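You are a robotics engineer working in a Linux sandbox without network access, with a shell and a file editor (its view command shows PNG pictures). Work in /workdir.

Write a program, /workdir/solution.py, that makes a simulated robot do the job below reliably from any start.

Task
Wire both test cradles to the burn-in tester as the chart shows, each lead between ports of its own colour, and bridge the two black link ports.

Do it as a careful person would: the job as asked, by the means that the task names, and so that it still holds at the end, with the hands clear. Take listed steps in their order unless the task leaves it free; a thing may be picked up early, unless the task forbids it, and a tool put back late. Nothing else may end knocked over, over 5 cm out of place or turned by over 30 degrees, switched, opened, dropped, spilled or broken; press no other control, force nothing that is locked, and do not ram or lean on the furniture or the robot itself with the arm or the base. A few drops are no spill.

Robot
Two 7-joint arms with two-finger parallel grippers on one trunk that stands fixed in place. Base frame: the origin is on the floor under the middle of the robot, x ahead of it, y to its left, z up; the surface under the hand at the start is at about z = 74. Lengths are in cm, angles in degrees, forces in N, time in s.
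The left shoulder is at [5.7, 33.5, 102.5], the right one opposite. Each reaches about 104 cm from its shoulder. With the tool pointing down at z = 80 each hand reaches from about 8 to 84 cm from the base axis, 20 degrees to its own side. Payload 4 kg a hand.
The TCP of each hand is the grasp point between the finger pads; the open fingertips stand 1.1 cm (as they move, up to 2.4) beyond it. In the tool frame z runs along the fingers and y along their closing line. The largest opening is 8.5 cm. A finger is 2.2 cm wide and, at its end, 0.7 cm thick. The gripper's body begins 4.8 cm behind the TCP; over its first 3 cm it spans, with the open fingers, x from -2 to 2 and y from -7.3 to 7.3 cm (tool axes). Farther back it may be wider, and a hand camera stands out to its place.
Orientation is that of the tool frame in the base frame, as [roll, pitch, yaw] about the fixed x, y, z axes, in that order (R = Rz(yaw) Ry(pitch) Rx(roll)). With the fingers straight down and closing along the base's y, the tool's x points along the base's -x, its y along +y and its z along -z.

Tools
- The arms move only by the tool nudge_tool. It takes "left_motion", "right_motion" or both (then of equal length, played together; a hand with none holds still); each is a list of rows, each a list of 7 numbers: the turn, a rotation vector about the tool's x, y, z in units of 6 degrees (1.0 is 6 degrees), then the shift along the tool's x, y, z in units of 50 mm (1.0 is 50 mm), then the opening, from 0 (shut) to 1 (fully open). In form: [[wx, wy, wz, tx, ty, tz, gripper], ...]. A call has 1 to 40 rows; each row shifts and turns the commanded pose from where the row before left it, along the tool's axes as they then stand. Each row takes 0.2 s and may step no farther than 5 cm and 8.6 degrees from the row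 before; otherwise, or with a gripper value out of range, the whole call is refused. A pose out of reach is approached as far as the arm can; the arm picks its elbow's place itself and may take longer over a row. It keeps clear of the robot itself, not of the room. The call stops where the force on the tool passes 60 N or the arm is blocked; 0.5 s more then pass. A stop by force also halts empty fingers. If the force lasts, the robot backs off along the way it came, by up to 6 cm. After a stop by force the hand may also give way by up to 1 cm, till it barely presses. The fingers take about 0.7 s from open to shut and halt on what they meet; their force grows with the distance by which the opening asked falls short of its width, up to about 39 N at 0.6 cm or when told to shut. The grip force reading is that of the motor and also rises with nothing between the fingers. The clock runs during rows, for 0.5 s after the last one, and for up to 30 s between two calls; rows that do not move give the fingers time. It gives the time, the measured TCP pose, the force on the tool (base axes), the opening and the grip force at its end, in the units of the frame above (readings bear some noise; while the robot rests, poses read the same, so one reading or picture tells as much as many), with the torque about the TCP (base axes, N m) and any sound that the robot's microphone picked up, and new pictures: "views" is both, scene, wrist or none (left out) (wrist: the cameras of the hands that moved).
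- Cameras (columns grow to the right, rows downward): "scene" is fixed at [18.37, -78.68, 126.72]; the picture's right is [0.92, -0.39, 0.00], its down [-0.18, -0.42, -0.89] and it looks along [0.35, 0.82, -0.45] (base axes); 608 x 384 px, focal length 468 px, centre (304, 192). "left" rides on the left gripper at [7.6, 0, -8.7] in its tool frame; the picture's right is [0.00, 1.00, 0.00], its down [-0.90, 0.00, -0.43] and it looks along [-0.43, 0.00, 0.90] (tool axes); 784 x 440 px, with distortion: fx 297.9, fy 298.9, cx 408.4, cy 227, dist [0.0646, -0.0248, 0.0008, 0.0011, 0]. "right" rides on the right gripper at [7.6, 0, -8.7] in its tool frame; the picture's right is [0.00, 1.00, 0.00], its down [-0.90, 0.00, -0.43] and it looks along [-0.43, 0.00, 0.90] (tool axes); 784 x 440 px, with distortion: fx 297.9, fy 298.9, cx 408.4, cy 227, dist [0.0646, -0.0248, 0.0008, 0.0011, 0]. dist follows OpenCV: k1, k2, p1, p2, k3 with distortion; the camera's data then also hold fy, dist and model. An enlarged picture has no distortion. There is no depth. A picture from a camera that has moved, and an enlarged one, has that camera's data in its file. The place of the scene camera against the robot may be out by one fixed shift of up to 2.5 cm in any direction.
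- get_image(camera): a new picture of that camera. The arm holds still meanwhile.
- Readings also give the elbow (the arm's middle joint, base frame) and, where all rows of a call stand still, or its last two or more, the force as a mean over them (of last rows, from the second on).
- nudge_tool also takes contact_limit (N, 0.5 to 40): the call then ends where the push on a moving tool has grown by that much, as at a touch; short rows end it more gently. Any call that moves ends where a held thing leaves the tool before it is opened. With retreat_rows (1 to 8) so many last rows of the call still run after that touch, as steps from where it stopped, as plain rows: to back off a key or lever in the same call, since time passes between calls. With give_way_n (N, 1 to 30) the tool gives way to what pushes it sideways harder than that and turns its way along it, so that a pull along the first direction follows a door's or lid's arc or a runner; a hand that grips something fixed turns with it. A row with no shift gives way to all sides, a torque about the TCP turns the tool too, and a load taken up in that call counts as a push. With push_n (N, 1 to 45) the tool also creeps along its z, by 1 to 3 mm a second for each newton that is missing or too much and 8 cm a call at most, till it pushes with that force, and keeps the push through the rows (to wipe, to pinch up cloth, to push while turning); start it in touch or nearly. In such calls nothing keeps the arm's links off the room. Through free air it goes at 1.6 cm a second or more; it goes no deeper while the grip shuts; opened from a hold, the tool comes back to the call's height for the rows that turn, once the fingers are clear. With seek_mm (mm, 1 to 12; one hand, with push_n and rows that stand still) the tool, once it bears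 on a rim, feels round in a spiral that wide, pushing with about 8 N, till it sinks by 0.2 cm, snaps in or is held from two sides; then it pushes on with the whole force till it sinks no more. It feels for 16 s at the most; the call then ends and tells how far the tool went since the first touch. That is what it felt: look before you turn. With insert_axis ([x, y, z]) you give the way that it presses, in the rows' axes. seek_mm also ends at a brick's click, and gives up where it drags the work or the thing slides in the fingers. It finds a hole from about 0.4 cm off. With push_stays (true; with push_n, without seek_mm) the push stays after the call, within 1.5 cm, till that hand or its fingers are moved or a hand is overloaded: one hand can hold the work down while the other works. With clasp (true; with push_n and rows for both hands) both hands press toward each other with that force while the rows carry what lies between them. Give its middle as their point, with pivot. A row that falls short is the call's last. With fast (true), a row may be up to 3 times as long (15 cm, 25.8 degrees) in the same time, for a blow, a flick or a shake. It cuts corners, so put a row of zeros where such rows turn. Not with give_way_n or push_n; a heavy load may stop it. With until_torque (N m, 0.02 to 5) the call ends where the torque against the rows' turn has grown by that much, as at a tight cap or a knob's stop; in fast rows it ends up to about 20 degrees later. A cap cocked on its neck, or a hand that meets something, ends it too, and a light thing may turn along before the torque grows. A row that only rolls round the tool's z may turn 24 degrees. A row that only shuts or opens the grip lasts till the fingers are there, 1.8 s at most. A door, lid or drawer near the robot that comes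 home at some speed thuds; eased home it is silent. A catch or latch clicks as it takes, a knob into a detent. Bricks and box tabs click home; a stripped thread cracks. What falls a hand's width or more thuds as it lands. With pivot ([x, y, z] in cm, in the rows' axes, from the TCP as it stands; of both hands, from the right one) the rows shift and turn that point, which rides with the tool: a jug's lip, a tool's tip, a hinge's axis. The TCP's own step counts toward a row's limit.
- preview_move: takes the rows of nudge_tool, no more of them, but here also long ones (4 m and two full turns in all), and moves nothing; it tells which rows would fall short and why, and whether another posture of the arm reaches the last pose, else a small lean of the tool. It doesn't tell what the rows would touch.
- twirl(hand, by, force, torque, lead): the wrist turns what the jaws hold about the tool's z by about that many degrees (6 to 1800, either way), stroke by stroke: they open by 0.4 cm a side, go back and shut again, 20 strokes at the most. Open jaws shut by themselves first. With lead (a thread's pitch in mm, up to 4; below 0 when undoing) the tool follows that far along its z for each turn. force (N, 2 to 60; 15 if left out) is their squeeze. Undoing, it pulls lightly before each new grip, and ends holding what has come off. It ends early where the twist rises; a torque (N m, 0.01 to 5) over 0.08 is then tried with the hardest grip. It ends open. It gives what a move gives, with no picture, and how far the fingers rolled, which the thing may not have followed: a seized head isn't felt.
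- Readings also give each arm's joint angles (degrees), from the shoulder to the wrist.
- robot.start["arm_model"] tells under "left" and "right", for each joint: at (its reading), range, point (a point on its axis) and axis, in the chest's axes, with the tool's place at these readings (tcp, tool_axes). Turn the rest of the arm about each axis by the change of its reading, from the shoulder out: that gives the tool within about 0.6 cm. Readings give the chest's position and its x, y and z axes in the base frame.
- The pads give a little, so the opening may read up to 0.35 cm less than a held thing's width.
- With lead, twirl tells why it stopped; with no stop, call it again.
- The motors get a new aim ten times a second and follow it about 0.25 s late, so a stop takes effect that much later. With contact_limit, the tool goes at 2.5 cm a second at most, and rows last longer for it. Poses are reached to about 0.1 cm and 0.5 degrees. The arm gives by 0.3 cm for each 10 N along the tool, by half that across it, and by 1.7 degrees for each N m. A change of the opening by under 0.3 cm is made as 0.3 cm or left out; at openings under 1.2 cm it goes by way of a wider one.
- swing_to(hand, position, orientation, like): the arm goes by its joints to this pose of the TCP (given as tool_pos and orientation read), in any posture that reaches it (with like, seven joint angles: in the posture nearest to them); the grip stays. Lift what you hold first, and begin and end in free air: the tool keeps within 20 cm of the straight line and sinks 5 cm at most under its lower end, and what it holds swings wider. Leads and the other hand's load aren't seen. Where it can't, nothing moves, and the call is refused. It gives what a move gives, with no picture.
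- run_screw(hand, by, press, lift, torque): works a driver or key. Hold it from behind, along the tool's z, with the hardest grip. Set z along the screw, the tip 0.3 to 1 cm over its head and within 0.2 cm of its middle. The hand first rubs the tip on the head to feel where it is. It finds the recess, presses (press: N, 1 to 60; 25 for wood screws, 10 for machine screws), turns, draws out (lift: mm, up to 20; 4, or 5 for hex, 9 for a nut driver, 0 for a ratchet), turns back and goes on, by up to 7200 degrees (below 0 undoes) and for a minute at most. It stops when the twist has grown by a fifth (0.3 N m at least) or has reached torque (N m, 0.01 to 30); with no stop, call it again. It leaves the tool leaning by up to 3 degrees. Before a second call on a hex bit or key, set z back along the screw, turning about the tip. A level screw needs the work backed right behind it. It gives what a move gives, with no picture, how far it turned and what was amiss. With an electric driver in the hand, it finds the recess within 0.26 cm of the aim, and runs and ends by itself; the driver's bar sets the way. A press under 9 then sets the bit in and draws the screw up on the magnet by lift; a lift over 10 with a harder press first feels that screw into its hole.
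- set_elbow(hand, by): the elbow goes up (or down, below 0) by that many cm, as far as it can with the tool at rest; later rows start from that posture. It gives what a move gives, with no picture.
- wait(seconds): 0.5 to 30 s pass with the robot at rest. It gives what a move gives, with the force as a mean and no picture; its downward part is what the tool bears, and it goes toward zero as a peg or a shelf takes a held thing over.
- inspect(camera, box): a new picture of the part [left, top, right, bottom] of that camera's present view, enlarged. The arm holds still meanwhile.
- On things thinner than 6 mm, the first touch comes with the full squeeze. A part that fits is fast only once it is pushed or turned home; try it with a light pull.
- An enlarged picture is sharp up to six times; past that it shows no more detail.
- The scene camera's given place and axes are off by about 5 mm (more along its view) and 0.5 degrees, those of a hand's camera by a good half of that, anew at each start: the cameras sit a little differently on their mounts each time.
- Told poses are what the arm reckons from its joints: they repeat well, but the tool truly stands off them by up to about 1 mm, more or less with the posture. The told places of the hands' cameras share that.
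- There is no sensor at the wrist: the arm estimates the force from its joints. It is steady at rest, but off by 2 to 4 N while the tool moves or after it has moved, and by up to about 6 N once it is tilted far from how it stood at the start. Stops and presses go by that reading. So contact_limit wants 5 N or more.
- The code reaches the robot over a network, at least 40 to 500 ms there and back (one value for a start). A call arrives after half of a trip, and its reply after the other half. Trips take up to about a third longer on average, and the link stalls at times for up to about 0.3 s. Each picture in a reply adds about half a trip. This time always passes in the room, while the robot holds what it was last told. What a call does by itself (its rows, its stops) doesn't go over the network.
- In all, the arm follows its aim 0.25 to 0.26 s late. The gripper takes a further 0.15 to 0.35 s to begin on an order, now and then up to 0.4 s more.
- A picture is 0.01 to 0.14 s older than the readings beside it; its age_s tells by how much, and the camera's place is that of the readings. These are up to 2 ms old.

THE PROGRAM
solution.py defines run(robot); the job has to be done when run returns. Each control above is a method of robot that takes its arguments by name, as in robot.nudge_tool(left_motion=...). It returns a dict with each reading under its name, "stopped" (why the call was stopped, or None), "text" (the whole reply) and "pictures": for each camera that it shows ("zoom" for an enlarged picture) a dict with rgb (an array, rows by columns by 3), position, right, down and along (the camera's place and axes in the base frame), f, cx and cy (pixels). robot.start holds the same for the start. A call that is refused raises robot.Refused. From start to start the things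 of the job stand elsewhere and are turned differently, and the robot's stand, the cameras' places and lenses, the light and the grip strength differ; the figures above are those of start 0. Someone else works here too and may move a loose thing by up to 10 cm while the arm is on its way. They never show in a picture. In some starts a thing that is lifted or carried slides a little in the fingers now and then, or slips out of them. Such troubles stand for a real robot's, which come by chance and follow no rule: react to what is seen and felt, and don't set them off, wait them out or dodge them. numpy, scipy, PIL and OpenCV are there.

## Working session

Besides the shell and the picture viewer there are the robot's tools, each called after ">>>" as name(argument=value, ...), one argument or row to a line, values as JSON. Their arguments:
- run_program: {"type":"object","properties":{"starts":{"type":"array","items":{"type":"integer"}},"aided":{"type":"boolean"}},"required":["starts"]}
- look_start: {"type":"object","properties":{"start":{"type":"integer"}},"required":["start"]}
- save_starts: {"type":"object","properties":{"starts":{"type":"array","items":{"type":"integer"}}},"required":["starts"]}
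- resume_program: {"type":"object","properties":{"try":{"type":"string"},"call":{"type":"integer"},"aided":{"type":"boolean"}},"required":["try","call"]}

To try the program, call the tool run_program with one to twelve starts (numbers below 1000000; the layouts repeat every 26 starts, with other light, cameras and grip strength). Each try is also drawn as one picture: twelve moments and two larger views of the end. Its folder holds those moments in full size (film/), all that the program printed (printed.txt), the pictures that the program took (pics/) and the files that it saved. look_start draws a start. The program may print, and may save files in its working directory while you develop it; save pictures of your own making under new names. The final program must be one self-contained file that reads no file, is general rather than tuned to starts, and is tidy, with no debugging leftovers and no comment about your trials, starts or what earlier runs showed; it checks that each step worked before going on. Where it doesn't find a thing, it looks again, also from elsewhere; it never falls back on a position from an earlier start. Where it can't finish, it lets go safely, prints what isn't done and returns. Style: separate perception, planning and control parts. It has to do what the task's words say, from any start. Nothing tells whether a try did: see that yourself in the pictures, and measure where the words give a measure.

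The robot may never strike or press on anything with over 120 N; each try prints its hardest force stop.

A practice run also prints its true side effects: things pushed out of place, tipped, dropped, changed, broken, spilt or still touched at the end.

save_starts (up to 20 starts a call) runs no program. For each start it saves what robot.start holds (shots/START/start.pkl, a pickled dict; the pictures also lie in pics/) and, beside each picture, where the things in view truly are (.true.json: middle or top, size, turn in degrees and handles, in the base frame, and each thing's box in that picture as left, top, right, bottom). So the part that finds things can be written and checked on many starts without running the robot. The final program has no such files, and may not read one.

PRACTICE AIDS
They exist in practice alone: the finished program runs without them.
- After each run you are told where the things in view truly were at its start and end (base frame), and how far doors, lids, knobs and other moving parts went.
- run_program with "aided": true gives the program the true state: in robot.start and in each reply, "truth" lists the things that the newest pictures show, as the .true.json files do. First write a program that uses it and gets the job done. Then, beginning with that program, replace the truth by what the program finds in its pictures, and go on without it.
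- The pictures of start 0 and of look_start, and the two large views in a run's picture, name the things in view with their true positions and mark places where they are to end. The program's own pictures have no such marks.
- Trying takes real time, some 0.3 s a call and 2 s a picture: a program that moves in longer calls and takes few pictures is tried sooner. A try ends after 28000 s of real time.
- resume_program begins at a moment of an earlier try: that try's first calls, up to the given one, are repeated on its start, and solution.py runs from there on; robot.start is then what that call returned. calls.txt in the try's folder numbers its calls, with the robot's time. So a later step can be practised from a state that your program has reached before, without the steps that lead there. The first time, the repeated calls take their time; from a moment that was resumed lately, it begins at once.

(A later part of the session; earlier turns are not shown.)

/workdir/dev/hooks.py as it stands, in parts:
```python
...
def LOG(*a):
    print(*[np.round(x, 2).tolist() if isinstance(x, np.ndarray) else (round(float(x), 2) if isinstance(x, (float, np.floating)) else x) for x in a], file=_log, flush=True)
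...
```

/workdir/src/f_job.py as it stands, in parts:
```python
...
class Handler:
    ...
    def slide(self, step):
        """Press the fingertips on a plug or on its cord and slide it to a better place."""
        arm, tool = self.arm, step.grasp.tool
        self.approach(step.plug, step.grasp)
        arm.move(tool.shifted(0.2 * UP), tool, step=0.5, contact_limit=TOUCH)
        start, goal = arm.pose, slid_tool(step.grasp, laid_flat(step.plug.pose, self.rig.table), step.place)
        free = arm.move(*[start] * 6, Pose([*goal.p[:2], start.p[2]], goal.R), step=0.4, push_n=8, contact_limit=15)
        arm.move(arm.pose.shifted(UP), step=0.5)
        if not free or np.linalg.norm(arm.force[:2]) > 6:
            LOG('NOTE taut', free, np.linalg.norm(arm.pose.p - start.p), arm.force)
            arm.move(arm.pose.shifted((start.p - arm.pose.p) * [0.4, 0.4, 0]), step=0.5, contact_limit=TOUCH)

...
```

```bash
cd /workdir && grep -h "NOTE taut" runs/013*/log.txt runs/011*/log.txt | head -50; grep -c "port None" runs/013*/log.txt runs/011*/log.txt | awk -F: '{s+=$2} END{print s}'; grep -h -B3 "NOTE taut False" runs/013_start127/log.txt | head -24
```

```text
NOTE taut False 3.52 [0.6, -2.0, 0.6]
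NOTE taut False 1.78 [-0.2, 0.0, -0.5]
NOTE taut False 0.98 [1.4, 2.4, 0.0]
NOTE taut False 1.86 [2.4, 1.7, 1.6]
NOTE taut False 1.46 [2.0, 2.5, 2.2]
NOTE taut False 2.13 [0.2, 1.3, 1.1]
NOTE taut False 1.48 [-0.2, 1.7, 1.5]
NOTE taut False 3.2 [-2.8, 0.1, -0.9]
NOTE taut False 1.4 [-0.1, 0.8, -0.1]
NOTE taut False 2.41 [-0.2, -0.1, 0.8]
NOTE taut False 5.23 [-1.2, 2.0, -2.5]
NOTE taut False 1.69 [-0.1, 0.8, -4.0]
NOTE taut False 1.56 [0.4, 0.5, -2.9]
NOTE taut False 1.42 [1.2, 1.7, -3.4]
NOTE taut False 0.61 [0.3, 0.6, -3.1]
NOTE taut False 2.28 [-0.6, 2.1, -0.5]
NOTE taut False 0.89 [-0.3, 2.3, -2.3]
NOTE taut False 0.97 [-0.4, 2.2, -2.0]
NOTE taut False 1.04 [-1.3, 1.6, -1.2]
NOTE taut False 1.62 [-1.0, 3.8, -1.8]
NOTE taut False 1.79 [0.8, -1.9, -0.2]
NOTE taut False 2.68 [0.3, -0.2, 0.3]
NOTE taut False 1.29 [1.1, -0.7, -3.2]
371
   mv l t 123.5 2 {'contact_limit': 9.0} [63.87, 33.02, 77.67] [179.7, 0.1, 167.2] F [0.0, 1.8, -1.6] w 0.0 j7 158.3 []
   mv l t 126.5 21 {'push_n': 8, 'contact_limit': 15} [62.76, 32.79, 77.67] [179.2, 0.8, 166.9] F [0.9, 1.9, -2.0] w 0.0 j7 156.1 ["stopped in row 12 (left hand): the force on the tool changed by as much as was asked; the commanded pose now lies on the row's line, as far along as the tool got"]
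   mv l t 127.5 2 {} [62.72, 32.7, 78.67] [179.3, 0.8, 166.9] F [0.4, 0.5, -2.9] w 0.0 j7 156.5 []
NOTE taut False 1.56 [0.4, 0.5, -2.9]
--
   mv l t 158.4 2 {'contact_limit': 9.0} [63.38, 9.95, 77.65] [179.8, -0.2, 161.4] F [0.7, -0.6, -2.4] w 0.0 j7 148.7 []
   mv l t 161.3 16 {'push_n': 8, 'contact_limit': 15} [62.41, 9.78, 77.66] [179.6, 0.5, 161.5] F [0.1, 0.7, -1.0] w 0.0 j7 146.5 ["stopped in row 12 (left hand): the force on the tool changed by as much as was asked; the commanded pose now lies on the row's line, as far along as the tool got"]
   mv l t 162.3 2 {} [62.42, 9.69, 78.67] [179.7, 0.5, 161.5] F [1.2, 1.7, -3.4] w 0.0 j7 146.8 []
NOTE taut False 1.42 [1.2, 1.7, -3.4]
--
   mv l t 232.0 2 {'contact_limit': 9.0} [62.69, 32.72, 78.05] [-179.9, 0.1, 168.5] F [2.3, 2.3, -2.8] w 0.0 j7 158.3 []
   mv l t 233.4 22 {'push_n': 8, 'contact_limit': 15} [62.69, 32.72, 77.64] [-180.0, 0.1, 168.5] F [0.7, 1.0, -0.4] w 0.0 j7 158.2 ["stopped in row 5 (left hand): the force on the tool changed by as much as was asked; the commanded pose now lies on the row's line, as far along as the tool got"]
   mv l t 234.4 2 {} [62.73, 32.74, 78.66] [-179.9, 0.2, 168.6] F [0.3, 0.6, -3.1] w 0.0 j7 158.6 []
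NOTE taut False 0.61 [0.3, 0.6, -3.1]
--
   mv l t 706.5 2 {'contact_limit': 9.0} [62.84, 9.96, 77.76] [179.8, -0.1, 163.3] F [-0.5, 3.8, -2.1] w 0.0 j7 149.5 []
   mv l t 710.0 22 {'push_n': 8, 'contact_limit': 15} [61.02, 11.02, 77.63] [-179.9, 0.9, 159.7] F [-0.8, 1.4, -3.4] w 0.0 j7 150.2 ["stopped in row 15 (left hand): the force on the tool changed by as much as was asked; the commanded pose now lies on the row's line, as far along as the tool got"]
   mv l t 711.2 2 {} [61.0, 11.0, 78.62] [-179.9, 0.9, 159.7] F [-0.6, 2.1, -0.5] w 0.0 j7 150.6 []
NOTE taut False 2.28 [-0.6, 2.1, -0.5]
--
   mv l t 810.0 2 {'contact_limit': 9.0} [58.03, 10.48, 77.78] [179.9, 0.2, -158.6] F [0.7, 3.1, -3.5] w 0.0 j7 110.8 []
   mv l t 811.3 17 {'push_n': 8, 'contact_limit': 15} [58.02, 10.48, 77.65] [179.9, 0.1, -158.6] F [-0.1, 2.4, 0.2] w 0.0 j7 110.8 ["stopped in row 4 (left hand): the force on the tool changed by as much as was asked; the commanded pose now lies on the row's line, as far along as the tool got"]
   mv l t 812.3 2 {} [58.09, 10.52, 78.67] [180.0, 0.2, -158.6] F [-0.3, 2.3, -2.3] w 0.0 j7 111.2 []
NOTE taut False 0.89 [-0.3, 2.3, -2.3]
```

```bash
cd /workdir && sed -i 's/step=0.4, push_n=8, contact_limit=15)/step=0.4, push_n=8, contact_limit=2 * TOUCH)/' src/f_job.py && cat > dev/build.sh <<'EOF'
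#!/bin/bash
cd /workdir
if [ "$1" = final ]; then cat src/*.py | grep -v '^ *LOG(' > solution.py; else cat src/*.py dev/hooks.py $1 > solution.py; fi
python -c "compile(open('/workdir/solution.py').read(),'s','exec')"
EOF
dev/build.sh final && grep -n "LOG\|_n\[" solution.py; awk 'length>125{print FILENAME": "FNR": "length}' solution.py; python -m pyflakes solution.py 2>&1 | head; python - <<'EOF'
import ast,re
s=open('/workdir/solution.py').read(); t=ast.parse(s)
names=set()
for n in ast.walk(t):
    if isinstance(n,(ast.FunctionDef,ast.ClassDef)): names.add(n.name)
for n in t.body:
    if isinstance(n,ast.Assign):
        for x in ast.walk(n.targets[0]):
            if isinstance(x,ast.Name): names.add(x.id)
for n in sorted(names):
    if len(re.findall(r'\b'+re.escape(n)+r'\b',s))<2: print('unused',n)
EOF
dev/build.sh; df -h /workdir | tail -1; du -sh runs
```

```text
solution.py: 979: 130
solution.py: 1036: 136
python3.13: No module named pyflakes
unused __matmul__
/dev/vda        252G  6.7G   75G   9% /
5.2G	runs
```

>>> run_program(
  starts=[129,130,131,132,133,134,135,136,137,138,139,140],
)

```text
start 129: the program ran to its end; ended at 1610 s after 811 calls; force stops 0; side effects: none; picture: runs/025_start129/film.png
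truly, at the start (base frame, cm): red test lead middle [51.4, 26.9, 74.3]; red test plug middle [63.1, 29.1, 74.6], turned -89.0 degrees; red test plug middle [62.3, 25.1, 74.6], turned -89.0 degrees; blue test lead middle [48.9, 13.6, 74.3]; blue test plug middle [60.8, 13.9, 74.6], turned -99.0 degrees; blue test plug middle [59.4, 10.0, 74.6], turned -99.0 degrees; green test lead middle [49.2, 37.2, 74.3]; green test plug middle [61.1, 38.1, 74.6], turned -96.0 degrees; green test plug middle [59.9, 34.2, 74.6], turned -96.0 degrees; yellow test lead middle [48.3, 19.7, 74.3]; yellow test plug middle [60.0, 22.1, 74.6], turned -87.0 degrees; yellow test plug middle [59.3, 18.0, 74.6], turned -87.0 degrees; red test lead middle [53.2, -15.6, 74.3]; red test plug middle [64.5, -17.9, 74.6], turned -107.0 degrees; red test plug middle [62.6, -21.5, 74.6], turned -107.0 degrees; blue test lead middle [48.1, -5.6, 74.3]
truly, at the end (base frame, cm): red test lead middle [57.8, 25.5, 76.3]; red test plug middle [68.3, 33.5, 78.2], turned -90.0 degrees; red test plug middle [68.3, 18.0, 78.2], turned -90.0 degrees; blue test lead middle [57.8, 22.8, 76.4]; blue test plug middle [68.3, 30.5, 78.2], turned -91.0 degrees; blue test plug middle [68.3, 15.0, 78.2], turned -90.0 degrees; green test lead middle [57.7, 19.6, 76.5]; green test plug middle [68.3, 27.5, 78.2], turned -90.0 degrees; green test plug middle [68.3, 12.0, 78.2], turned -90.0 degrees; yellow test lead middle [57.8, 16.5, 76.2]; yellow test plug middle [68.3, 24.5, 78.2], turned -90.0 degrees; yellow test plug middle [68.3, 9.0, 78.2], turned -90.0 degrees; red test lead middle [57.9, -9.7, 76.6]; red test plug middle [68.3, -2.0, 78.2], turned -90.0 degrees; red test plug middle [68.3, -17.5, 78.2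], turned -90.0 degrees; blue test lead middle [57.9, -11.7, 76.7]
All nine leads are plugged in.

start 130: the program ran to its end; ended at 1725 s after 908 calls; force stops 0; side effects: none; picture: runs/025_start130/film.png
truly, at the start (base frame, cm): red test lead middle [44.5, 19.9, 74.4]; red test plug middle [55.9, 23.7, 74.6], turned -80.0 degrees; red test plug middle [55.4, 19.5, 74.6], turned -82.0 degrees; blue test lead middle [42.6, 7.6, 74.3]; blue test plug middle [54.4, 8.4, 74.6], turned -96.0 degrees; blue test plug middle [53.3, 4.5, 74.6], turned -96.0 degrees; green test lead middle [44.5, 34.0, 74.3]; green test plug middle [56.2, 32.5, 74.6], turned -107.0 degrees; green test plug middle [54.3, 28.9, 74.6], turned -107.0 degrees; yellow test lead middle [43.1, 14.3, 74.4]; yellow test plug middle [54.8, 16.1, 74.6], turned -89.0 degrees; yellow test plug middle [54.1, 12.1, 74.6], turned -90.0 degrees; red test lead middle [42.9, -21.0, 74.4]; red test plug middle [55.1, -23.4, 74.6], turned -108.0 degrees; red test plug middle [52.0, -26.4, 74.6], turned -106.0 degrees; blue test lead middle [47.0, -11.4, 74.4]
truly, at the end (base frame, cm): red test lead middle [52.8, 20.5, 76.2]; red test plug middle [63.3, 28.5, 78.2], turned -90.0 degrees; red test plug middle [63.3, 13.0, 78.2], turned -90.0 degrees; blue test lead middle [52.7, 17.6, 76.4]; blue test plug middle [63.3, 25.5, 78.2], turned -90.0 degrees; blue test plug middle [63.3, 10.0, 78.2], turned -90.0 degrees; green test lead middle [52.7, 14.6, 76.6]; green test plug middle [63.3, 22.5, 78.2], turned -90.0 degrees; green test plug middle [63.3, 7.0, 78.2], turned -90.0 degrees; yellow test lead middle [52.8, 11.6, 76.3]; yellow test plug middle [63.3, 19.5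, 78.2], turned -90.0 degrees; yellow test plug middle [63.3, 4.0, 78.2], turned -90.0 degrees; red test lead middle [52.7, -14.9, 76.7]; red test plug middle [63.3, -7.0, 78.2], turned -90.0 degrees; red test plug middle [63.3, -22.5, 78.2], turned -90.0 degrees; blue test lead middle [54.0, -18.4, 76.8]
All nine leads are plugged in.

start 131: the program ran to its end; ended at 2015 s after 880 calls; force stops 0; side effects: none; picture: runs/025_start131/film.png
truly, at the start (base frame, cm): red test lead middle [36.6, 32.7, 74.3]; red test plug middle [48.4, 34.1, 74.6], turned -93.0 degrees; red test plug middle [47.4, 30.2, 74.6], turned -93.0 degrees; blue test lead middle [39.5, 17.0, 74.3]; blue test plug middle [51.4, 18.2, 74.6], turned -94.0 degrees; blue test plug middle [50.3, 14.2, 74.6], turned -94.0 degrees; green test lead middle [34.8, 42.4, 74.3]; green test plug middle [46.7, 42.7, 74.6], turned -98.0 degrees; green test plug middle [45.3, 38.8, 74.6], turned -98.0 degrees; yellow test lead middle [43.6, 25.3, 74.3]; yellow test plug middle [55.2, 27.8, 74.6], turned -87.0 degrees; yellow test plug middle [54.6, 23.7, 74.6], turned -87.0 degrees; red test lead middle [38.0, -15.1, 74.3]; red test plug middle [49.8, -13.3, 74.6], turned -91.0 degrees; red test plug middle [48.9, -17.3, 74.6], turned -91.0 degrees; blue test lead middle [35.6, 2.4, 74.3]
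truly, at the end (base frame, cm): red test lead middle [47.8, 30.7, 76.4]; red test plug middle [58.3, 38.5, 78.2], turned -90.0 degrees; red test plug middle [58.3, 23.0, 78.2], turned -90.0 degrees; blue test lead middle [48.0, 26.3, 76.5]; blue test plug middle [58.3, 35.5, 78.2], turned -90.0 degrees; blue test plug middle [58.3, 20.0, 78.2], turned -90.0 degrees; green test lead middle [47.7, 25.1, 76.5]; green test plug middle [58.3, 32.5, 78.2], turned -90.0 degrees; green test plug middle [58.3, 17.0, 78.2], turned -90.0 degrees; yellow test lead middle [48.0, 23.0, 76.2]; yellow test plug middle [58.3, 29.5, 78.2], turned -90.0 degrees; yellow test plug middle [58.3, 14.0, 78.2], turned -90.0 degrees; red test lead middle [48.3, -6.3, 76.4]; red test plug middle [58.3, 3.0, 78.2], turned -90.0 degrees; red test plug middle [58.3, -12.5, 78.2], turned -90.0 degrees; blue test lead middle [47.8, -7.5, 76.1]
All nine leads are plugged in.

start 132: the program ran to its end; ended at 2097 s after 993 calls; force stops 0; side effects: none; picture: runs/025_start132/film.png
truly, at the start (base frame, cm): red test lead middle [47.1, 22.0, 74.3]; red test plug middle [58.8, 24.1, 74.6], turned -89.0 degrees; red test plug middle [58.1, 20.1, 74.6], turned -89.0 degrees; blue test lead middle [44.6, 7.5, 74.3]; blue test plug middle [56.4, 9.0, 74.6], turned -93.0 degrees; blue test plug middle [55.4, 5.0, 74.6], turned -93.0 degrees; green test lead middle [48.2, 31.8, 74.3]; green test plug middle [60.0, 32.3, 74.6], turned -97.0 degrees; green test plug middle [58.7, 28.4, 74.6], turned -97.0 degrees; yellow test lead middle [36.8, 12.5, 74.3]; yellow test plug middle [48.3, 15.2, 74.6], turned -86.0 degrees; yellow test plug middle [47.8, 11.2, 74.6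], turned -86.0 degrees; red test lead middle [37.8, -20.5, 74.3]; red test plug middle [49.4, -23.0, 74.6], turned -112.0 degrees; red test plug middle [47.2, -26.4, 74.6], turned -112.0 degrees; blue test lead middle [44.0, -7.7, 74.3]
truly, at the end (base frame, cm): red test lead middle [52.8, 20.6, 76.2]; red test plug middle [63.3, 28.5, 78.2], turned -90.0 degrees; red test plug middle [63.3, 13.0, 78.2], turned -90.0 degrees; blue test lead middle [52.9, 17.4, 76.8]; blue test plug middle [63.3, 25.5, 78.2], turned -89.0 degrees; blue test plug middle [63.3, 10.0, 78.2], turned -90.0 degrees; green test lead middle [52.7, 14.5, 76.8]; green test plug middle [63.3, 22.5, 78.2], turned -90.0 degrees; green test plug middle [63.3, 7.0, 78.2], turned -90.0 degrees; yellow test lead middle [52.7, 11.5, 76.6]; yellow test plug middle [63.3, 19.5, 78.2], turned -90.0 degrees; yellow test plug middle [63.3, 4.0, 78.2], turned -90.0 degrees; red test lead middle [53.3, -16.9, 76.7]; red test plug middle [63.3, -7.0, 78.2], turned -89.0 degrees; red test plug middle [63.3, -22.5, 78.2], turned -90.0 degrees; blue test lead middle [52.9, -18.6, 76.4]
All nine leads are plugged in.

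start 133: the program ran to its end; ended at 1700 s after 867 calls; force stops 0; side effects: none; picture: runs/025_start133/film.png
truly, at the start (base frame, cm): red test lead middle [38.0, 30.8, 74.3]; red test plug middle [49.1, 27.6, 74.6], turned -115.0 degrees; red test plug middle [47.7, 25.0, 74.6], turned -114.0 degrees; blue test lead middle [45.0, 10.0, 74.3]; blue test plug middle [56.5, 13.2, 74.6], turned -84.0 degrees; blue test plug middle [56.1, 9.2, 74.6], turned -84.0 degrees; green test lead middle [45.4, 35.8, 74.3]; green test plug middle [57.1, 38.1, 74.6], turned -86.0 degrees; green test plug middle [56.3, 34.1, 74.6], turned -88.0 degrees; yellow test lead middle [47.6, 20.5, 74.3]; yellow test plug middle [58.3, 25.5, 74.6], turned -74.0 degrees; yellow test plug middle [58.7, 21.5, 74.6], turned -74.0 degrees; red test lead middle [42.8, -17.6, 74.3]; red test plug middle [54.7, -18.1, 74.6], turned -102.0 degrees; red test plug middle [53.1, -21.8, 74.6], turned -102.0 degrees; blue test lead middle [39.2, -2.1, 74.3]
truly, at the end (base frame, cm): red test lead middle [53.3, 27.0, 76.2]; red test plug middle [63.3, 33.5, 78.2], turned -90.0 degrees; red test plug middle [63.3, 18.0, 78.2], turned -90.0 degrees; blue test lead middle [53.0, 21.3, 76.5]; blue test plug middle [63.3, 30.5, 78.2], turned -90.0 degrees; blue test plug middle [63.3, 15.0, 78.2], turned -90.0 degrees; green test lead middle [52.7, 19.6, 76.5]; green test plug middle [63.3, 27.5, 78.2], turned -90.0 degrees; green test plug middle [63.3, 12.0, 78.2], turned -90.0 degrees; yellow test lead middle [53.1, 18.3, 76.3]; yellow test plug middle [63.3, 24.5, 78.2], turned -90.0 degrees; yellow test plug middle [63.3, 9.0, 78.2], turned -91.0 degrees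; red test lead middle [53.1, -11.4, 76.3]; red test plug middle [63.3, -2.0, 78.2], turned -89.0 degrees; red test plug middle [63.3, -17.5, 78.2], turned -90.0 degrees; blue test lead middle [52.8, -12.4, 76.3]
All nine leads are plugged in.

start 134: the program ran to its end; ended at 2284 s after 977 calls; force stops 0; side effects: none; picture: runs/025_start134/film.png
truly, at the start (base frame, cm): red test lead middle [44.6, 26.4, 74.3]; red test plug middle [56.3, 28.7, 74.6], turned -88.0 degrees; red test plug middle [55.6, 24.6, 74.6], turned -88.0 degrees; blue test lead middle [39.4, 13.4, 74.3]; blue test plug middle [51.3, 13.2, 74.6], turned -100.0 degrees; blue test plug middle [49.8, 9.5, 74.6], turned -99.0 degrees; green test lead middle [46.6, 37.8, 74.3]; green test plug middle [58.3, 36.1, 74.6], turned -108.0 degrees; green test plug middle [56.4, 32.5, 74.6], turned -108.0 degrees; yellow test lead middle [48.3, 16.3, 74.3]; yellow test plug middle [58.8, 18.2, 74.6], turned -70.0 degrees; yellow test plug middle [59.5, 14.2, 74.6], turned -70.0 degrees; red test lead middle [40.2, -19.1, 74.3]; red test plug middle [52.0, -18.1, 74.6], turned -95.0 degrees; red test plug middle [50.9, -22.0, 74.6], turned -95.0 degrees; blue test lead middle [43.3, -5.7, 74.3]
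truly, at the end (base frame, cm): red test lead middle [52.8, 25.4, 76.2]; red test plug middle [63.3, 33.5, 78.2], turned -90.0 degrees; red test plug middle [63.3, 18.0, 78.2], turned -90.0 degrees; blue test lead middle [52.8, 22.0, 76.4]; blue test plug middle [63.3, 30.5, 78.2], turned -90.0 degrees; blue test plug middle [63.3, 15.0, 78.2], turned -90.0 degrees; green test lead middle [52.8, 20.5, 76.5]; green test plug middle [63.3, 27.5, 78.2], turned -90.0 degrees; green test plug middle [63.3, 12.0, 78.2], turned -90.0 degrees; yellow test lead middle [53.2, 18.5, 76.4]; yellow test plug middle [63.3, 24.5, 78.2], turned -90.0 degrees; yellow test plug middle [63.3, 9.0, 78.2], turned -90.0 degrees; red test lead middle [53.6, -11.9, 76.6]; red test plug middle [63.2, -2.0, 78.2], turned -90.0 degrees; red test plug middle [63.3, -17.5, 78.2], turned -90.0 degrees; blue test lead middle [54.8, -12.9, 76.8]
All nine leads are plugged in.

start 135: the program ran to its end; ended at 1604 s after 888 calls; force stops 0; side effects: none; picture: runs/025_start135/film.png
truly, at the start (base frame, cm): red test lead middle [44.4, 29.2, 74.4]; red test plug middle [56.3, 28.6, 74.7], turned -102.0 degrees; red test plug middle [54.7, 24.9, 74.6], turned -102.0 degrees; blue test lead middle [45.7, 12.6, 74.3]; blue test plug middle [57.6, 13.1, 74.6], turned -97.0 degrees; blue test plug middle [56.3, 9.2, 74.6], turned -97.0 degrees; green test lead middle [45.2, 33.6, 74.4]; green test plug middle [56.4, 37.8, 74.6], turned -79.0 degrees; green test plug middle [56.3, 33.7, 74.6], turned -79.0 degrees; yellow test lead middle [43.1, 20.9, 74.3]; yellow test plug middle [55.0, 20.9, 74.6], turned -99.0 degrees; yellow test plug middle [53.5, 17.1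, 74.6], turned -99.0 degrees; red test lead middle [40.9, -22.6, 74.3]; red test plug middle [51.9, -18.2, 74.6], turned -78.0 degrees; red test plug middle [52.0, -22.2, 74.6], turned -78.0 degrees; blue test lead middle [44.3, -2.5, 74.4]
truly, at the end (base frame, cm): red test lead middle [55.5, 22.4, 77.0]; red test plug middle [63.3, 33.4, 78.2], turned -89.0 degrees; red test plug middle [63.3, 18.0, 78.2], turned -90.0 degrees; blue test lead middle [54.0, 20.4, 76.6]; blue test plug middle [63.3, 30.5, 78.2], turned -90.0 degrees; blue test plug middle [63.3, 15.0, 78.2], turned -90.0 degrees; green test lead middle [53.9, 21.1, 77.5]; green test plug middle [63.3, 27.5, 78.2], turned -90.0 degrees; green test plug middle [63.3, 12.0, 78.2], turned -91.0 degrees; yellow test lead middle [52.8, 16.5, 76.2]; yellow test plug middle [63.3, 24.5, 78.2], turned -90.0 degrees; yellow test plug middle [63.3, 9.0, 78.2], turned -90.0 degrees; red test lead middle [54.7, -13.0, 77.3]; red test plug middle [63.3, -2.0, 78.2], turned -89.0 degrees; red test plug middle [63.3, -17.5, 78.2], turned -90.0 degrees; blue test lead middle [52.8, -11.8, 76.3]
All nine leads are plugged in.

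start 136: the program ran to its end; ended at 2230 s after 1175 calls; force stops 0; side effects: none; picture: runs/025_start136/film.png
truly, at the start (base frame, cm): red test lead middle [39.9, 29.6, 74.3]; red test plug middle [51.7, 28.3, 74.6], turned -106.0 degrees; red test plug middle [49.8, 24.6, 74.6], turned -106.0 degrees; blue test lead middle [38.6, 13.0, 74.3]; blue test plug middle [50.5, 13.8, 74.6], turned -95.0 degrees; blue test plug middle [49.3, 9.9, 74.6], turned -95.0 degrees; green test lead middle [45.1, 36.2, 74.3]; green test plug middle [56.9, 37.9, 74.6], turned -91.0 degrees; green test plug middle [56.0, 34.0, 74.6], turned -91.0 degrees; yellow test lead middle [46.1, 22.1, 74.3]; yellow test plug middle [58.1, 22.5, 74.6], turned -102.0 degrees; yellow test plug middle [56.5, 18.8, 74.6], turned -102.0 degrees; red test lead middle [45.8, -20.7, 74.3]; red test plug middle [57.4, -18.1, 74.6], turned -85.0 degrees; red test plug middle [56.9, -22.2, 74.6], turned -88.0 degrees; blue test lead middle [44.7, -3.2, 74.3]
truly, at the end (base frame, cm): red test lead middle [53.7, 23.9, 76.5]; red test plug middle [63.3, 33.5, 78.2], turned -90.0 degrees; red test plug middle [63.3, 18.0, 78.2], turned -90.0 degrees; blue test lead middle [53.0, 21.3, 76.4]; blue test plug middle [63.3, 30.5, 78.2], turned -90.0 degrees; blue test plug middle [63.3, 15.0, 78.2], turned -90.0 degrees; green test lead middle [52.7, 19.6, 76.5]; green test plug middle [63.3, 27.5, 78.2], turned -90.0 degrees; green test plug middle [63.3, 12.0, 78.2], turned -90.0 degrees; yellow test lead middle [53.0, 18.2, 76.3]; yellow test plug middle [63.3, 24.5, 78.2], turned -90.0 degrees; yellow test plug middle [63.3, 9.0, 78.2], turned -91.0 degrees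; red test lead middle [53.0, -11.0, 76.4]; red test plug middle [63.3, -2.0, 78.2], turned -90.0 degrees; red test plug middle [63.3, -17.5, 78.2], turned -90.0 degrees; blue test lead middle [52.8, -12.3, 76.3]
All nine leads are plugged in.

start 137: the program ran to its end; ended at 1900 s after 834 calls; force stops 0; side effects: none; picture: runs/025_start137/film.png
truly, at the start (base frame, cm): red test lead middle [49.7, 31.5, 74.3]; red test plug middle [61.2, 34.4, 74.6], turned -86.0 degrees; red test plug middle [60.7, 30.3, 74.6], turned -86.0 degrees; blue test lead middle [43.6, 15.4, 74.3]; blue test plug middle [55.2, 18.0, 74.6], turned -87.0 degrees; blue test plug middle [54.6, 14.0, 74.6], turned -87.0 degrees; green test lead middle [39.6, 38.2, 74.3]; green test plug middle [51.0, 41.8, 74.6], turned -82.0 degrees; green test plug middle [50.7, 37.7, 74.6], turned -82.0 degrees; yellow test lead middle [42.1, 26.5, 74.3]; yellow test plug middle [53.9, 25.6, 74.6], turned -103.0 degrees; yellow test plug middle [52.2, 21.9, 74.6], turned -103.0 degrees; red test lead middle [44.5, -16.5, 74.3]; red test plug middle [55.8, -13.3, 74.6], turned -82.0 degrees; red test plug middle [55.5, -15.8, 74.6], turned -79.0 degrees; blue test lead middle [42.8, 2.4, 74.3]
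truly, at the end (base frame, cm): red test lead middle [57.9, 30.5, 76.6]; red test plug middle [68.4, 38.5, 78.2], turned -90.0 degrees; red test plug middle [68.3, 23.0, 78.2], turned -90.0 degrees; blue test lead middle [57.9, 26.8, 76.6]; blue test plug middle [68.4, 35.5, 78.2], turned -90.0 degrees; blue test plug middle [68.3, 20.0, 78.2], turned -90.0 degrees; green test lead middle [57.7, 24.6, 76.7]; green test plug middle [68.3, 32.5, 78.2], turned -90.0 degrees; green test plug middle [68.3, 17.0, 78.2], turned -90.0 degrees; yellow test lead middle [58.1, 23.4, 76.5]; yellow test plug middle [68.3, 29.5, 78.2], turned -90.0 degrees; yellow test plug middle [68.3, 14.0, 78.2], turned -91.0 degrees; red test lead middle [58.1, -6.2, 76.4]; red test plug middle [68.3, 3.0, 78.2], turned -89.0 degrees; red test plug middle [68.3, -12.5, 78.2], turned -90.0 degrees; blue test lead middle [57.8, -7.4, 76.5]
All nine leads are plugged in.

start 138: the program ran to its end; ended at 1500 s after 810 calls; force stops 0; side effects: none; picture: runs/025_start138/film.png
truly, at the start (base frame, cm): red test lead middle [40.1, 22.9, 74.3]; red test plug middle [52.0, 23.7, 74.6], turned -96.0 degrees; red test plug middle [50.8, 19.8, 74.6], turned -96.0 degrees; blue test lead middle [47.6, 10.2, 74.3]; blue test plug middle [59.3, 12.3, 74.6], turned -89.0 degrees; blue test plug middle [58.6, 8.3, 74.6], turned -89.0 degrees; green test lead middle [47.2, 31.8, 74.3]; green test plug middle [58.4, 35.7, 74.6], turned -80.0 degrees; green test plug middle [58.3, 31.6, 74.6], turned -80.0 degrees; yellow test lead middle [49.4, 22.6, 74.4]; yellow test plug middle [60.8, 20.7, 74.6], turned -108.0 degrees; yellow test plug middle [58.8, 17.1, 74.6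], turned -108.0 degrees; red test lead middle [48.4, -23.8, 74.3]; red test plug middle [58.8, -17.9, 74.6], turned -70.0 degrees; red test plug middle [59.4, -21.9, 74.6], turned -70.0 degrees; blue test lead middle [46.1, -4.6, 74.3]
truly, at the end (base frame, cm): red test lead middle [57.8, 25.5, 76.3]; red test plug middle [68.3, 33.5, 78.2], turned -90.0 degrees; red test plug middle [68.3, 18.0, 78.2], turned -90.0 degrees; blue test lead middle [57.9, 21.8, 76.7]; blue test plug middle [68.3, 30.5, 78.2], turned -90.0 degrees; blue test plug middle [68.3, 15.0, 78.2], turned -90.0 degrees; green test lead middle [57.7, 19.8, 76.8]; green test plug middle [68.3, 27.5, 78.2], turned -90.0 degrees; green test plug middle [68.3, 12.0, 78.2], turned -90.0 degrees; yellow test lead middle [59.1, 17.1, 77.2]; yellow test plug middle [68.3, 24.5, 78.2], turned 90.0 degrees; yellow test plug middle [68.3, 9.0, 78.2], turned 90.0 degrees; red test lead middle [58.9, -12.8, 76.7]; red test plug middle [68.3, -2.0, 78.2], turned -90.0 degrees; red test plug middle [68.3, -17.5, 78.2], turned -90.0 degrees; blue test lead middle [58.4, -10.9, 76.6]
All nine leads are plugged in.

start 139: the program ran to its end; ended at 1722 s after 900 calls; force stops 0; side effects: none; picture: runs/025_start139/film.png
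truly, at the start (base frame, cm): red test lead middle [47.5, 36.8, 74.3]; red test plug middle [59.2, 39.3, 74.6], turned -87.0 degrees; red test plug middle [58.6, 35.3, 74.6], turned -87.0 degrees; blue test lead middle [49.6, 20.3, 74.4]; blue test plug middle [61.1, 23.4, 74.6], turned -85.0 degrees; blue test plug middle [60.6, 19.3, 74.6], turned -86.0 degrees; green test lead middle [47.7, 45.3, 74.3]; green test plug middle [59.4, 47.1, 74.6], turned -91.0 degrees; green test plug middle [58.6, 43.1, 74.6], turned -91.0 degrees; yellow test lead middle [46.2, 29.0, 74.3]; yellow test plug middle [57.9, 31.1, 74.6], turned -89.0 degrees; yellow test plug middle [57.2, 27.1, 74.6], turned -89.0 degrees; red test lead middle [46.0, -9.8, 74.4]; red test plug middle [57.7, -7.9, 74.6], turned -91.0 degrees; red test plug middle [56.8, -12.0, 74.7], turned -89.0 degrees; blue test lead middle [48.4, 6.5, 74.4]
truly, at the end (base frame, cm): red test lead middle [62.4, 31.0, 77.5]; red test plug middle [68.3, 43.5, 78.2], turned -89.0 degrees; red test plug middle [68.3, 28.0, 78.2], turned -90.0 degrees; blue test lead middle [58.0, 32.1, 76.3]; blue test plug middle [68.3, 40.5, 78.2], turned -90.0 degrees; blue test plug middle [68.3, 25.0, 78.2], turned -91.0 degrees; green test lead middle [57.8, 30.0, 76.6]; green test plug middle [68.3, 37.5, 78.2], turned -90.0 degrees; green test plug middle [68.3, 22.0, 78.2], turned -90.0 degrees; yellow test lead middle [57.8, 26.8, 76.1]; yellow test plug middle [68.4, 34.5, 78.2], turned -90.0 degrees; yellow test plug middle [68.3, 19.0, 78.2], turned -90.0 degrees; red test lead middle [58.3, -1.2, 76.5]; red test plug middle [68.3, 8.0, 78.2], turned -89.0 degrees; red test plug middle [68.3, -7.5, 78.2], turned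 -90.0 degrees; blue test lead middle [57.9, -2.8, 76.0]
All nine leads are plugged in.

start 140: the program ran to its end; ended at 1528 s after 851 calls; force stops 0; side effects: none; picture: runs/025_start140/film.png
truly, at the start (base frame, cm): red test lead middle [39.7, 19.9, 74.4]; red test plug middle [51.0, 19.3, 74.6], turned -106.0 degrees; red test plug middle [50.4, 15.4, 74.6], turned -103.0 degrees; blue test lead middle [39.1, 2.6, 74.3]; blue test plug middle [50.9, 3.0, 74.6], turned -98.0 degrees; blue test plug middle [49.6, -0.9, 74.6], turned -98.0 degrees; green test lead middle [44.9, 25.2, 74.4]; green test plug middle [57.0, 28.2, 74.6], turned -84.0 degrees; green test plug middle [55.3, 24.2, 74.6], turned -82.0 degrees; yellow test lead middle [49.1, 5.5, 74.3]; yellow test plug middle [58.4, 5.2, 74.6], turned -71.0 degrees; yellow test plug middle [59.0, 1.2, 74.6], turned -71.0 degrees; red test lead middle [42.3, -28.8, 74.3]; red test plug middle [54.1, -27.3, 74.6], turned -92.0 degrees; red test plug middle [53.2, -31.3, 74.6], turned -92.0 degrees; blue test lead middle [38.2, -11.7, 74.3]
truly, at the end (base frame, cm): red test lead middle [53.3, 14.1, 76.9]; red test plug middle [63.3, 23.5, 78.2], turned -90.0 degrees; red test plug middle [63.3, 8.0, 78.2], turned -90.0 degrees; blue test lead middle [52.9, 11.8, 76.3]; blue test plug middle [63.3, 20.5, 78.2], turned -90.0 degrees; blue test plug middle [63.3, 5.0, 78.2], turned -90.0 degrees; green test lead middle [52.9, 10.7, 77.5]; green test plug middle [63.3, 17.5, 78.2], turned -90.0 degrees; green test plug middle [63.3, 2.0, 78.2], turned 90.0 degrees; yellow test lead middle [53.8, 9.2, 76.5]; yellow test plug middle [63.3, 14.5, 78.2], turned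 -90.0 degrees; yellow test plug middle [63.3, -1.0, 78.2], turned -90.0 degrees; red test lead middle [53.9, -22.8, 76.7]; red test plug middle [63.3, -12.0, 78.2], turned -89.0 degrees; red test plug middle [63.3, -27.5, 78.2], turned -90.0 degrees; blue test lead middle [52.7, -22.9, 76.7]
All nine leads are plugged in.
```

```bash
cd /workdir && cd dev && python sum.py 025 | cut -c1-220; cd ..; for d in runs/025*; do echo $d $(grep -c "left the tool" $d/log.txt) $(grep -c thud $d/log.txt) $(grep -c "snap" $d/log.txt) $(grep -c "pop" $d/log.txt); done
```

```text
== 025_start129 L25 29 steps 11 slides t 1609.6 wall 70088 71888 All nine leads are plugged in.
  75 yel(59,18|1)>7 g2.6 e[-2.6,-4.8] SEEK-1.01
  131 red(62,-21|-17)>(59,-20) g0.1 NOTE taut False 1.82 [-0.6, -0.9, -1.9]
  167 yel(55,-10|-1)>13 g0.1 s174q0.52(0.28,-0.35,-12.76) NOTE rock 20 -0.39 True
  212 blu(65,2|50)>(60,-0) g0.9 FAILED something is in the way of the fingers
  230 blu(66,4|54)>(60,4) g1.6 TOW NOTE snag [54.59, -3.27, 85.59] [8.2, -1.1, -5.2]
== 025_start130 L0 34 steps 16 slides t 1725.2 wall 70102 72082 All nine leads are plugged in.
  33 blu(54,8|-6)>1 g0.0 SEEK-1.42
  78 yel(55,20|39)>3 g0.0 SEEK-0.95
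  96 gre(56,31|47)>2 g0.9 e[-0.8,0.8] SEEK-1.0
  137 red(55,-23|-18)>(48,-29) g0.1 NOTE taut False 7.33 [0.3, -1.2, -0.4]
  245 blu(53,-9|51)>15 g1.2 SEEK-1.51
== 025_start131 L1 31 steps 12 slides t 2015.1 wall 70095 72169 All nine leads are plugged in.
  33 yel(51,23|-2)>7 g0.2 SEEK-1.2
  51 red(47,30|-3)>4 g0.2 SEEK-1.16
  60 red(49,35|49)>0 g0.0 SEEK-0.94
  69 blu(49,20|-3)>1 g0.0 FAILED the plug was held back on the way
  103 bla(48,4|-48)>9 g1.8 rq0.45(-0.02,0.04) s110q0.77(0.64,-0.57,-8.98) NOTE rock 20 -0.89 True
  130 blu(50,14|-3)>5 g1.8 e[-0.6,-1.0] s137q0.62(0.32,-0.36,-8.85) NOTE rock 20 -0.69 True
  189 yel(53,-12|-18)>17 g1.2 SEEK-1.1
  216 red(50,-13|-1)>10 g1.5 e[0.6,1.0] SEEK-1.12
  225 red(54,-22|-54)>(47,-18) g1.5 TOW NOTE snag [43.78, -14.4, 87.62] [5.6, 0.1, -5.9]
== 025_start132 L2 38 steps 16 slides t 2096.5 wall 70105 72308 All nine leads are plugged in.
  120 yel(48,15|5)>3 g1.9 e[-3.4,-2.3] rq0.1(-0.15,0.01) FAILED the plug is not where it was
  127 yel(49,15|58)>(45,15) g0.1 NOTE taut False 2.28 [2.2, -1.0, 0.3]
  133 yel(48,16|63)>3 g2.4 e[-3.7,1.8] FAILED the fingers came down on something
  146 yel(49,18|62)>3 g1.2 e[-2.6,1.4] NOTE snag [46.53, 17.05, 84.71] [3.6, -0.1, -1.7] NOTE snag [47.22, 17.13, 87.1] [7.0, 1.3, -5.7] FAILED the plug was held back on the way
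  233 blu(60,-14|-6)>15 g0.0 SEEK-1.01
  266 yel(55,-18|-22)>13 g0.0 FAILED the plug was held back on the way
  273 yel(53,-24|-52)>17 g2.1 e[-1.1,-0.1] SEEK-0.84
== 025_start133 L3 32 steps 13 slides t 1699.9 wall 70121 72016 All nine leads are plugged in.
  108 blu(59,18|2)>1 g2.0 e[-1.6,-1.0] s115q0.62(0.88,0.08,-1.02) NOTE rock 20 -0.56 True
  197 yel(55,-13|-6)>17 g0.0 SEEK-0.83
  227 blu(51,-2|-8)>11 g0.9 e[-0.7,-0.9] SEEK-1.04
  254 gre(59,-27|-35)>16 g3.9 e[-2.3,-1.9] FAILED the fingers came down on something
== 025_start134 L4 37 steps 18 slides t 2283.8 wall 70095 72398 All nine leads are plugged in.
  236 red(52,-18|-3)>(52,-12) g1.2 e[-1.7,-0.9] NOTE snag [52.36, -12.78, 85.3] [-0.2, -3.2, -5.6]
  251 red(51,-22|-5)>14 g0.0 SEEK-0.96
  260 red(56,-12|27)>10 g3.3 e[2.5,-1.6] rq0.56(0.75,0.59) s267q0.37(0.21,-0.38,-14.05) s268q0.32(0.8,0.23,-15.54) NOTE rock 20 -0.87 False FAILED the fingers did not shut on the plug alone
== 025_start135 L5 32 steps 14 slides t 1603.7 wall 70083 71961 All nine leads are plugged in.
  69 bla(53,2|2)>9 g0.2 SEEK-1.1
  105 gre(55,35|45)>6 g1.7 e[0.3,1.1] NOTE rock 20 -0.42 True
  114 gre(54,37|68)>2 g0.0 NOTE rock 20 -0.34 True
  194 red(54,-24|-54)>14 g1.1 e[-0.7,0.9] SEEK-0.95 NOSTEP 0
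  215 gre(65,-33|-4)>(57,-32) g0.5 r1 NOTE taut False 3.09 [-0.2, -0.2, -1.3]
  254 gre(60,-26|-41)>(52,-29) g1.6 e[0.5,1.0] NOTE snag [50.94, -27.37, 85.83] [8.5, 2.2, -8.1]
== 025_start136 L6 48 steps 29 slides t 2229.9 wall 70101 72528 All nine leads are plugged in.
  60 bla(56,11|39)>8 g0.0 NOTE rock 20 -0.25 True
  69 red(49,25|-16)>4 g0.8 NOTE rock 20 -0.31 True
  78 red(54,30|43)>0 g0.0 SEEK-0.95
  96 yel(56,22|31)>3 g0.0 SEEK-0.96
  114 blu(61,17|-11)>(53,14) g2.4 e[-0.7,-0.9] TOW NOTE taut False 5.99 [3.7, 0.9, 0.4]
  120 blu(59,19|8)>1 g2.2 e[-0.1,1.1] FAILED the fingers came down on something
  127 blu(59,19|8)>1 g2.1 e[-1.9,-0.2] s134q0.72(0.31,-0.35,-10.14)
  222 yel(54,-9|-6)>(52,-8) g0.0 NOTE taut False 1.06 [0.1, -1.3, 1.0]
  228 yel(51,-11|6)>17 g0.2 SEEK-0.95
  291 red(58,-12|34)>(56,-8) g2.3 e[-0.3,4.1] FAILED something is in the way of the fingers
  339 red(56,-9|50)>10 g0.9 NOTE rock 20 -0.32 True
== 025_start137 L7 29 steps 9 slides t 1899.9 wall 70128 72163 All nine leads are plugged in.
  66 yel(56,27|54)>3 g1.3 e[-1.1,-1.6] FAILED the plug was held back on the way
  73 yel(55,24|55)>3 g1.0 e[-1.8,-0.8] rq0.98(0.72,-0.28)
  82 blu(54,14|3)>5 g0.0 s90q0.6(-0.81,-0.65,10.92) SEEK0.64 s91q0.36(-0.49,-0.33,13.44) nohole SEEK0.64 s92q0.41(0.42,-0.74,19.38) FAILED the plug has turned in the fingers
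  93 blu(60,19|-12)>1 g0.0 SEEK-1.12
  182 yel(61,-12|-24)>17 g0.0 SEEK-0.99
  230 red(62,-18|-43)>14 g3.0 e[1.1,-0.2] rq1.0(0.43,-0.09)
== 025_start138 L8 29 steps 10 slides t 1499.8 wall 70118 71909 All nine leads are plugged in.
  75 bla(59,2|0)>9 g0.0 SEEK-1.05
  93 yel(60,27|19)>3 g1.0 e[-1.1,-0.3] SEEK-1.47
  102 yel(62,25|-72)>7 g4.0 e[0.6,2.9] r12 rq0.92(0.48,-0.01) s109q0.72(0.53,-0.01,-15.49)
  206 blu(65,-7|11)>15 g3.2 e[-0.3,-1.1] rq0.91(0.44,-0.09) FAILED the fingers came down on something
== 025_start139 L9 34 steps 15 slides t 1721.8 wall 70118 72232 All nine leads are plugged in.
  72 bla(64,27|-10)>8 g3.9 e[0.7,4.1] FAILED something is in the way of the fingers
  87 yel(56,26|-7)>7 g2.5 e[-1.8,-2.4] SEEK-0.94
  206 yel(62,-1|37)>13 g0.0 SEEK-0.94
== 025_start140 L10 31 steps 13 slides t 1527.5 wall 70100 71837 All nine leads are plugged in.
  78 yel(61,5|29)>3 g3.8 s86q0.67(0.35,-0.26,-2.71)
  111 blu(49,-1|-7)>5 g0.0 SEEK-1.14
  120 blu(62,8|-6)>(57,11) g1.4 TOW NOTE snag [47.89, 11.75, 84.59] [5.5, -0.7, -4.8]
  126 blu(60,11|22)>1 g1.4 s133q0.82(0.64,-0.6,-11.91) NOTE rock 20 -0.86 True
runs/025_start129 0 0 18 0
runs/025_start130 0 0 18 0
runs/025_start131 1 0 18 0
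runs/025_start132 1 0 18 0
runs/025_start133 0 0 18 0
runs/025_start134 0 0 18 0
runs/025_start135 0 0 18 0
runs/025_start136 0 0 18 0
runs/025_start137 0 0 18 0
runs/025_start138 0 0 18 0
runs/025_start139 0 0 18 0
runs/025_start140 0 0 18 0
```

```bash
cd /workdir && ls shots | tr '\n' ' '; ls shots/0 shots/0/pics; ls runs/025_start134 runs/025_start134/film; awk '/^SCENE 260/,/^SCENE 275/' runs/025_start134/log.txt | cut -c1-260 | tail -42; grep -n "snap" runs/025_start134/log.txt | cut -c1-200 | tail -8
```

```text
0 1 10 11 12 13 14 15 16 17 18 19 2 20 21 22 23 24 25 3 4 5 6 7 8 9 shots/0:
pics
start.pkl

shots/0/pics:
000_left.json
000_left.png
000_left.true.json
000_right.json
000_right.png
000_right.true.json
000_scene.json
000_scene.png
000_scene.true.json
runs/025_start134:
calls.txt
film
film.png
log.txt
pics
plans.pkl
printed.txt
scenes.pkl
solution.py
views.pkl

runs/025_start134/film:
00_0s.png
01_50s.png
02_122s.png
03_199s.png
04_317s.png
05_488s.png
06_758s.png
07_935s.png
08_1154s.png
09_1424s.png
10_1851s.png
11_2284s.png
   mv r t 2189.0 6 {} [43.48, 10.31, 94.08] [179.7, -4.9, 179.8] F [0.6, -0.2, 1.1] w 8.47 j7 111.1 []
SCENE 293 cpu 4.27 wall 72306 red(57.2,-2.0,1.1|51 q0.84)
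OUT
  plan cpu 0.59 484
STEP red [57.22, -2.04, 75.14] 52 port 10 cost -12.45 1.55 open 2.1 tip 0.68 entry [0.94, -0.75, 0.0] place [58.15, -2.79, 75.14] tow False rank 0
   mv r t 2197.7 7 {} [57.87, -3.26, 87.41] [179.9, -0.3, -128.6] F [1.7, 1.6, -0.1] w 0.0 j7 173.4 []
   mv r t 2203.0 13 {'contact_limit': 9.0} [56.94, -2.25, 78.47] [-179.9, -1.4, -128.8] F [1.2, 0.8, -1.4] w 0.0 j7 169.1 []
   mv r t 2205.0 2 {} [56.93, -2.24, 78.46] [-179.9, -1.4, -128.7] F [1.4, 0.2, -1.4] w 2.09 j7 169.0 []
  ready 299 q 0.73 [-0.03, 0.12, -0.0] 3.08
   mv r t 2207.7 4 {'contact_limit': 9.0} [56.87, -2.35, 77.15] [-179.9, -1.4, -125.5] F [0.9, 0.2, 0.3] w 2.09 j7 171.6 []
   mv r t 2209.6 2 {} [56.87, -2.35, 77.15] [-179.9, -1.4, -125.5] F [0.9, 0.1, 0.5] w 1.48 j7 171.5 []
   mv r t 2213.8 10 {'contact_limit': 12.0} [57.91, -2.99, 83.47] [-179.9, -1.3, -125.5] F [1.1, 1.7, -2.8] w 1.48 j7 175.0 []
  sight 300 q 0.7 [-0.05, -0.0, -0.01] [0.05, -0.52, -0.31]
   mv r t 2218.7 12 {'contact_limit': 12.0} [59.38, -2.07, 80.04] [180.0, 9.6, -179.6] F [0.9, 0.3, -0.6] w 1.48 j7 115.4 []
  sight 301 q 0.7 [0.0, -0.04, 0.01] [-0.02, -0.54, 0.15]
  hole [394.99, 320.09]
   mv r t 2220.9 2 {'contact_limit': 9.0} [60.14, -2.01, 80.07] [-179.9, 9.0, -179.6] F [-0.9, -0.9, -0.5] w 1.48 j7 117.2 []
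   mv r t 2222.9 5 {'contact_limit': 9.0} [61.06, -1.98, 80.2] [-179.8, 8.3, -179.6] F [-6.4, -3.4, 0.9] w 1.52 j7 119.5 []
  gap -0.39 [-6.4, -3.4, 0.9]
   mv r t 2225.5 8 {'contact_limit': 34.0} [62.35, -2.0, 79.91] [-179.3, 8.6, -179.7] F [-24.4, -7.1, 3.8] w 1.29 j7 120.3 ['heard: snap']
  HOME 10 -0.09 True [-24.4, -7.1, 3.8]
   mv r t 2227.2 3 {} [62.35, -2.01, 79.89] [-179.8, 9.5, -179.8] F [-6.7, -2.4, 0.6] w 1.29 j7 119.1 []
   mv r t 2229.4 2 {} [62.35, -2.02, 79.91] [-179.8, 9.3, -179.8] F [-1.9, -0.6, -0.8] w 1.86 j7 119.4 []
   mv r t 2236.8 16 {'contact_limit': 9.0} [59.72, -1.98, 95.62] [-179.9, 10.3, -179.8] F [2.6, 0.3, -1.8] w 1.86 j7 123.9 []
   mv r t 2239.0 3 {} [58.43, 1.12, 93.95] [179.9, -5.2, -179.8] F [2.4, 1.3, -0.4] w 8.51 j7 132.3 []
   mv r t 2242.2 6 {} [57.43, -18.42, 94.02] [-180.0, -4.8, -179.9] F [0.8, 1.2, -0.6] w 8.51 j7 139.9 []
   mv r t 2245.3 6 {} [59.4, -37.97, 94.05] [-180.0, -4.8, -180.0] F [4.9, 1.5, -1.0] w 8.51 j7 159.5 []
   mv r t 2248.2 6 {} [43.42, -28.88, 93.99] [-179.9, -4.9, -179.9] F [3.3, 0.2, 0.4] w 8.51 j7 143.7 []
   mv r t 2251.2 6 {} [41.32, -9.13, 93.96] [-179.9, -5.4, -179.6] F [1.9, 0.1, 0.0] w 8.51 j7 120.2 []
   mv r t 2254.2 6 {} [43.37, 10.24, 94.11] [179.9, -4.9, -179.6] F [1.0, -0.9, -0.6] w 8.51 j7 111.8 []
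SCENE 302 cpu 3.83 wall 72379 
OUT
   mv r t 2262.6 13 {} [44.72, -39.98, 101.93] [-179.9, 10.0, 179.8] F [0.2, 1.2, 0.1] w 8.51 j7 161.3 []
   mv l t 2264.5 4 {} [43.43, 31.46, 93.97] [179.7, -5.1, 179.8] F [-1.7, -1.1, 0.5] w 8.51 j7 136.8 []
   mv l t 2267.5 6 {} [41.56, 14.6, 93.97] [-180.0, -5.0, 180.0] F [-0.2, -0.5, 1.3] w 8.51 j7 117.5 []
   mv l t 2270.5 6 {} [43.55, -2.44, 93.97] [-180.0, -5.0, 180.0] F [0.4, -0.3, 0.4] w 8.51 j7 108.5 []
   mv l t 2273.4 6 {} [58.46, 5.65, 94.05] [-179.9, -5.1, 180.0] F [-1.1, -0.8, 0.5] w 8.51 j7 130.0 []
   mv l t 2276.6 6 {} [57.37, 22.55, 94.03] [-179.9, -5.0, 180.0] F [-0.3, -1.4, -0.6] w 8.51 j7 138.5 []
   mv l t 2279.6 6 {} [59.38, 39.55, 93.98] [-179.8, -5.0, -180.0] F [0.3, -1.0, 0.2] w 8.51 j7 156.6 []
SCENE 308 cpu 1.25 wall 72398 
OUT
   mv l t 2283.8 5 {} [44.97, 39.9, 102.01] [179.7, 10.1, -179.7] F [-1.0, -2.5, -0.2] w 8.51 j7 153.2 []
601:   mv r t 1545.1 8 {'contact_limit': 34.0} [62.27, -5.0, 80.23] [-179.6, 8.6, -179.6] F [-21.6, -4.9, 4.6] w 1.33 j7 122.2 ['heard: snap']
630:   mv r t 1615.5 8 {'contact_limit': 34.0} [62.16, -20.49, 80.27] [-179.5, 9.1, -179.5] F [-25.0, -1.6, 8.8] w 1.33 j7 130.6 ['heard: snap']
659:   mv r t 1683.5 8 {'contact_limit': 34.0} [62.2, -11.01, 80.25] [-179.8, 8.9, -179.7] F [-23.1, -2.8, 7.8] w 1.33 j7 125.3 ['heard: snap']
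708:   mv r t 1814.6 8 {'contact_limit': 34.0} [62.19, -26.49, 80.27] [-179.3, 9.2, -179.7] F [-24.7, -4.0, 10.1] w 1.33 j7 137.3 ['heard: snap']
739:   mv r t 1888.8 6 {'contact_limit': 34.0} [62.31, -17.47, 80.29] [-179.2, 7.0, 179.8] F [-21.2, -1.1, 5.7] w 1.29 j7 131.6 ['heard: snap']
804:   mv r t 2049.5 8 {'contact_limit': 34.0} [62.18, -8.01, 80.22] [-179.9, 9.3, -179.8] F [-16.9, -3.2, 6.3] w 1.33 j7 118.8 ['heard: snap']
833:   mv r t 2114.1 8 {'contact_limit': 34.0} [62.19, -23.47, 80.44] [-179.4, 9.8, -179.7] F [-20.9, -1.1, 4.9] w 1.33 j7 129.5 ['heard: snap']
878:   mv r t 2225.5 8 {'contact_limit': 34.0} [62.35, -2.0, 79.91] [-179.3, 8.6, -179.7] F [-24.4, -7.1, 3.8] w 1.29 j7 120.3 ['heard: snap']
```

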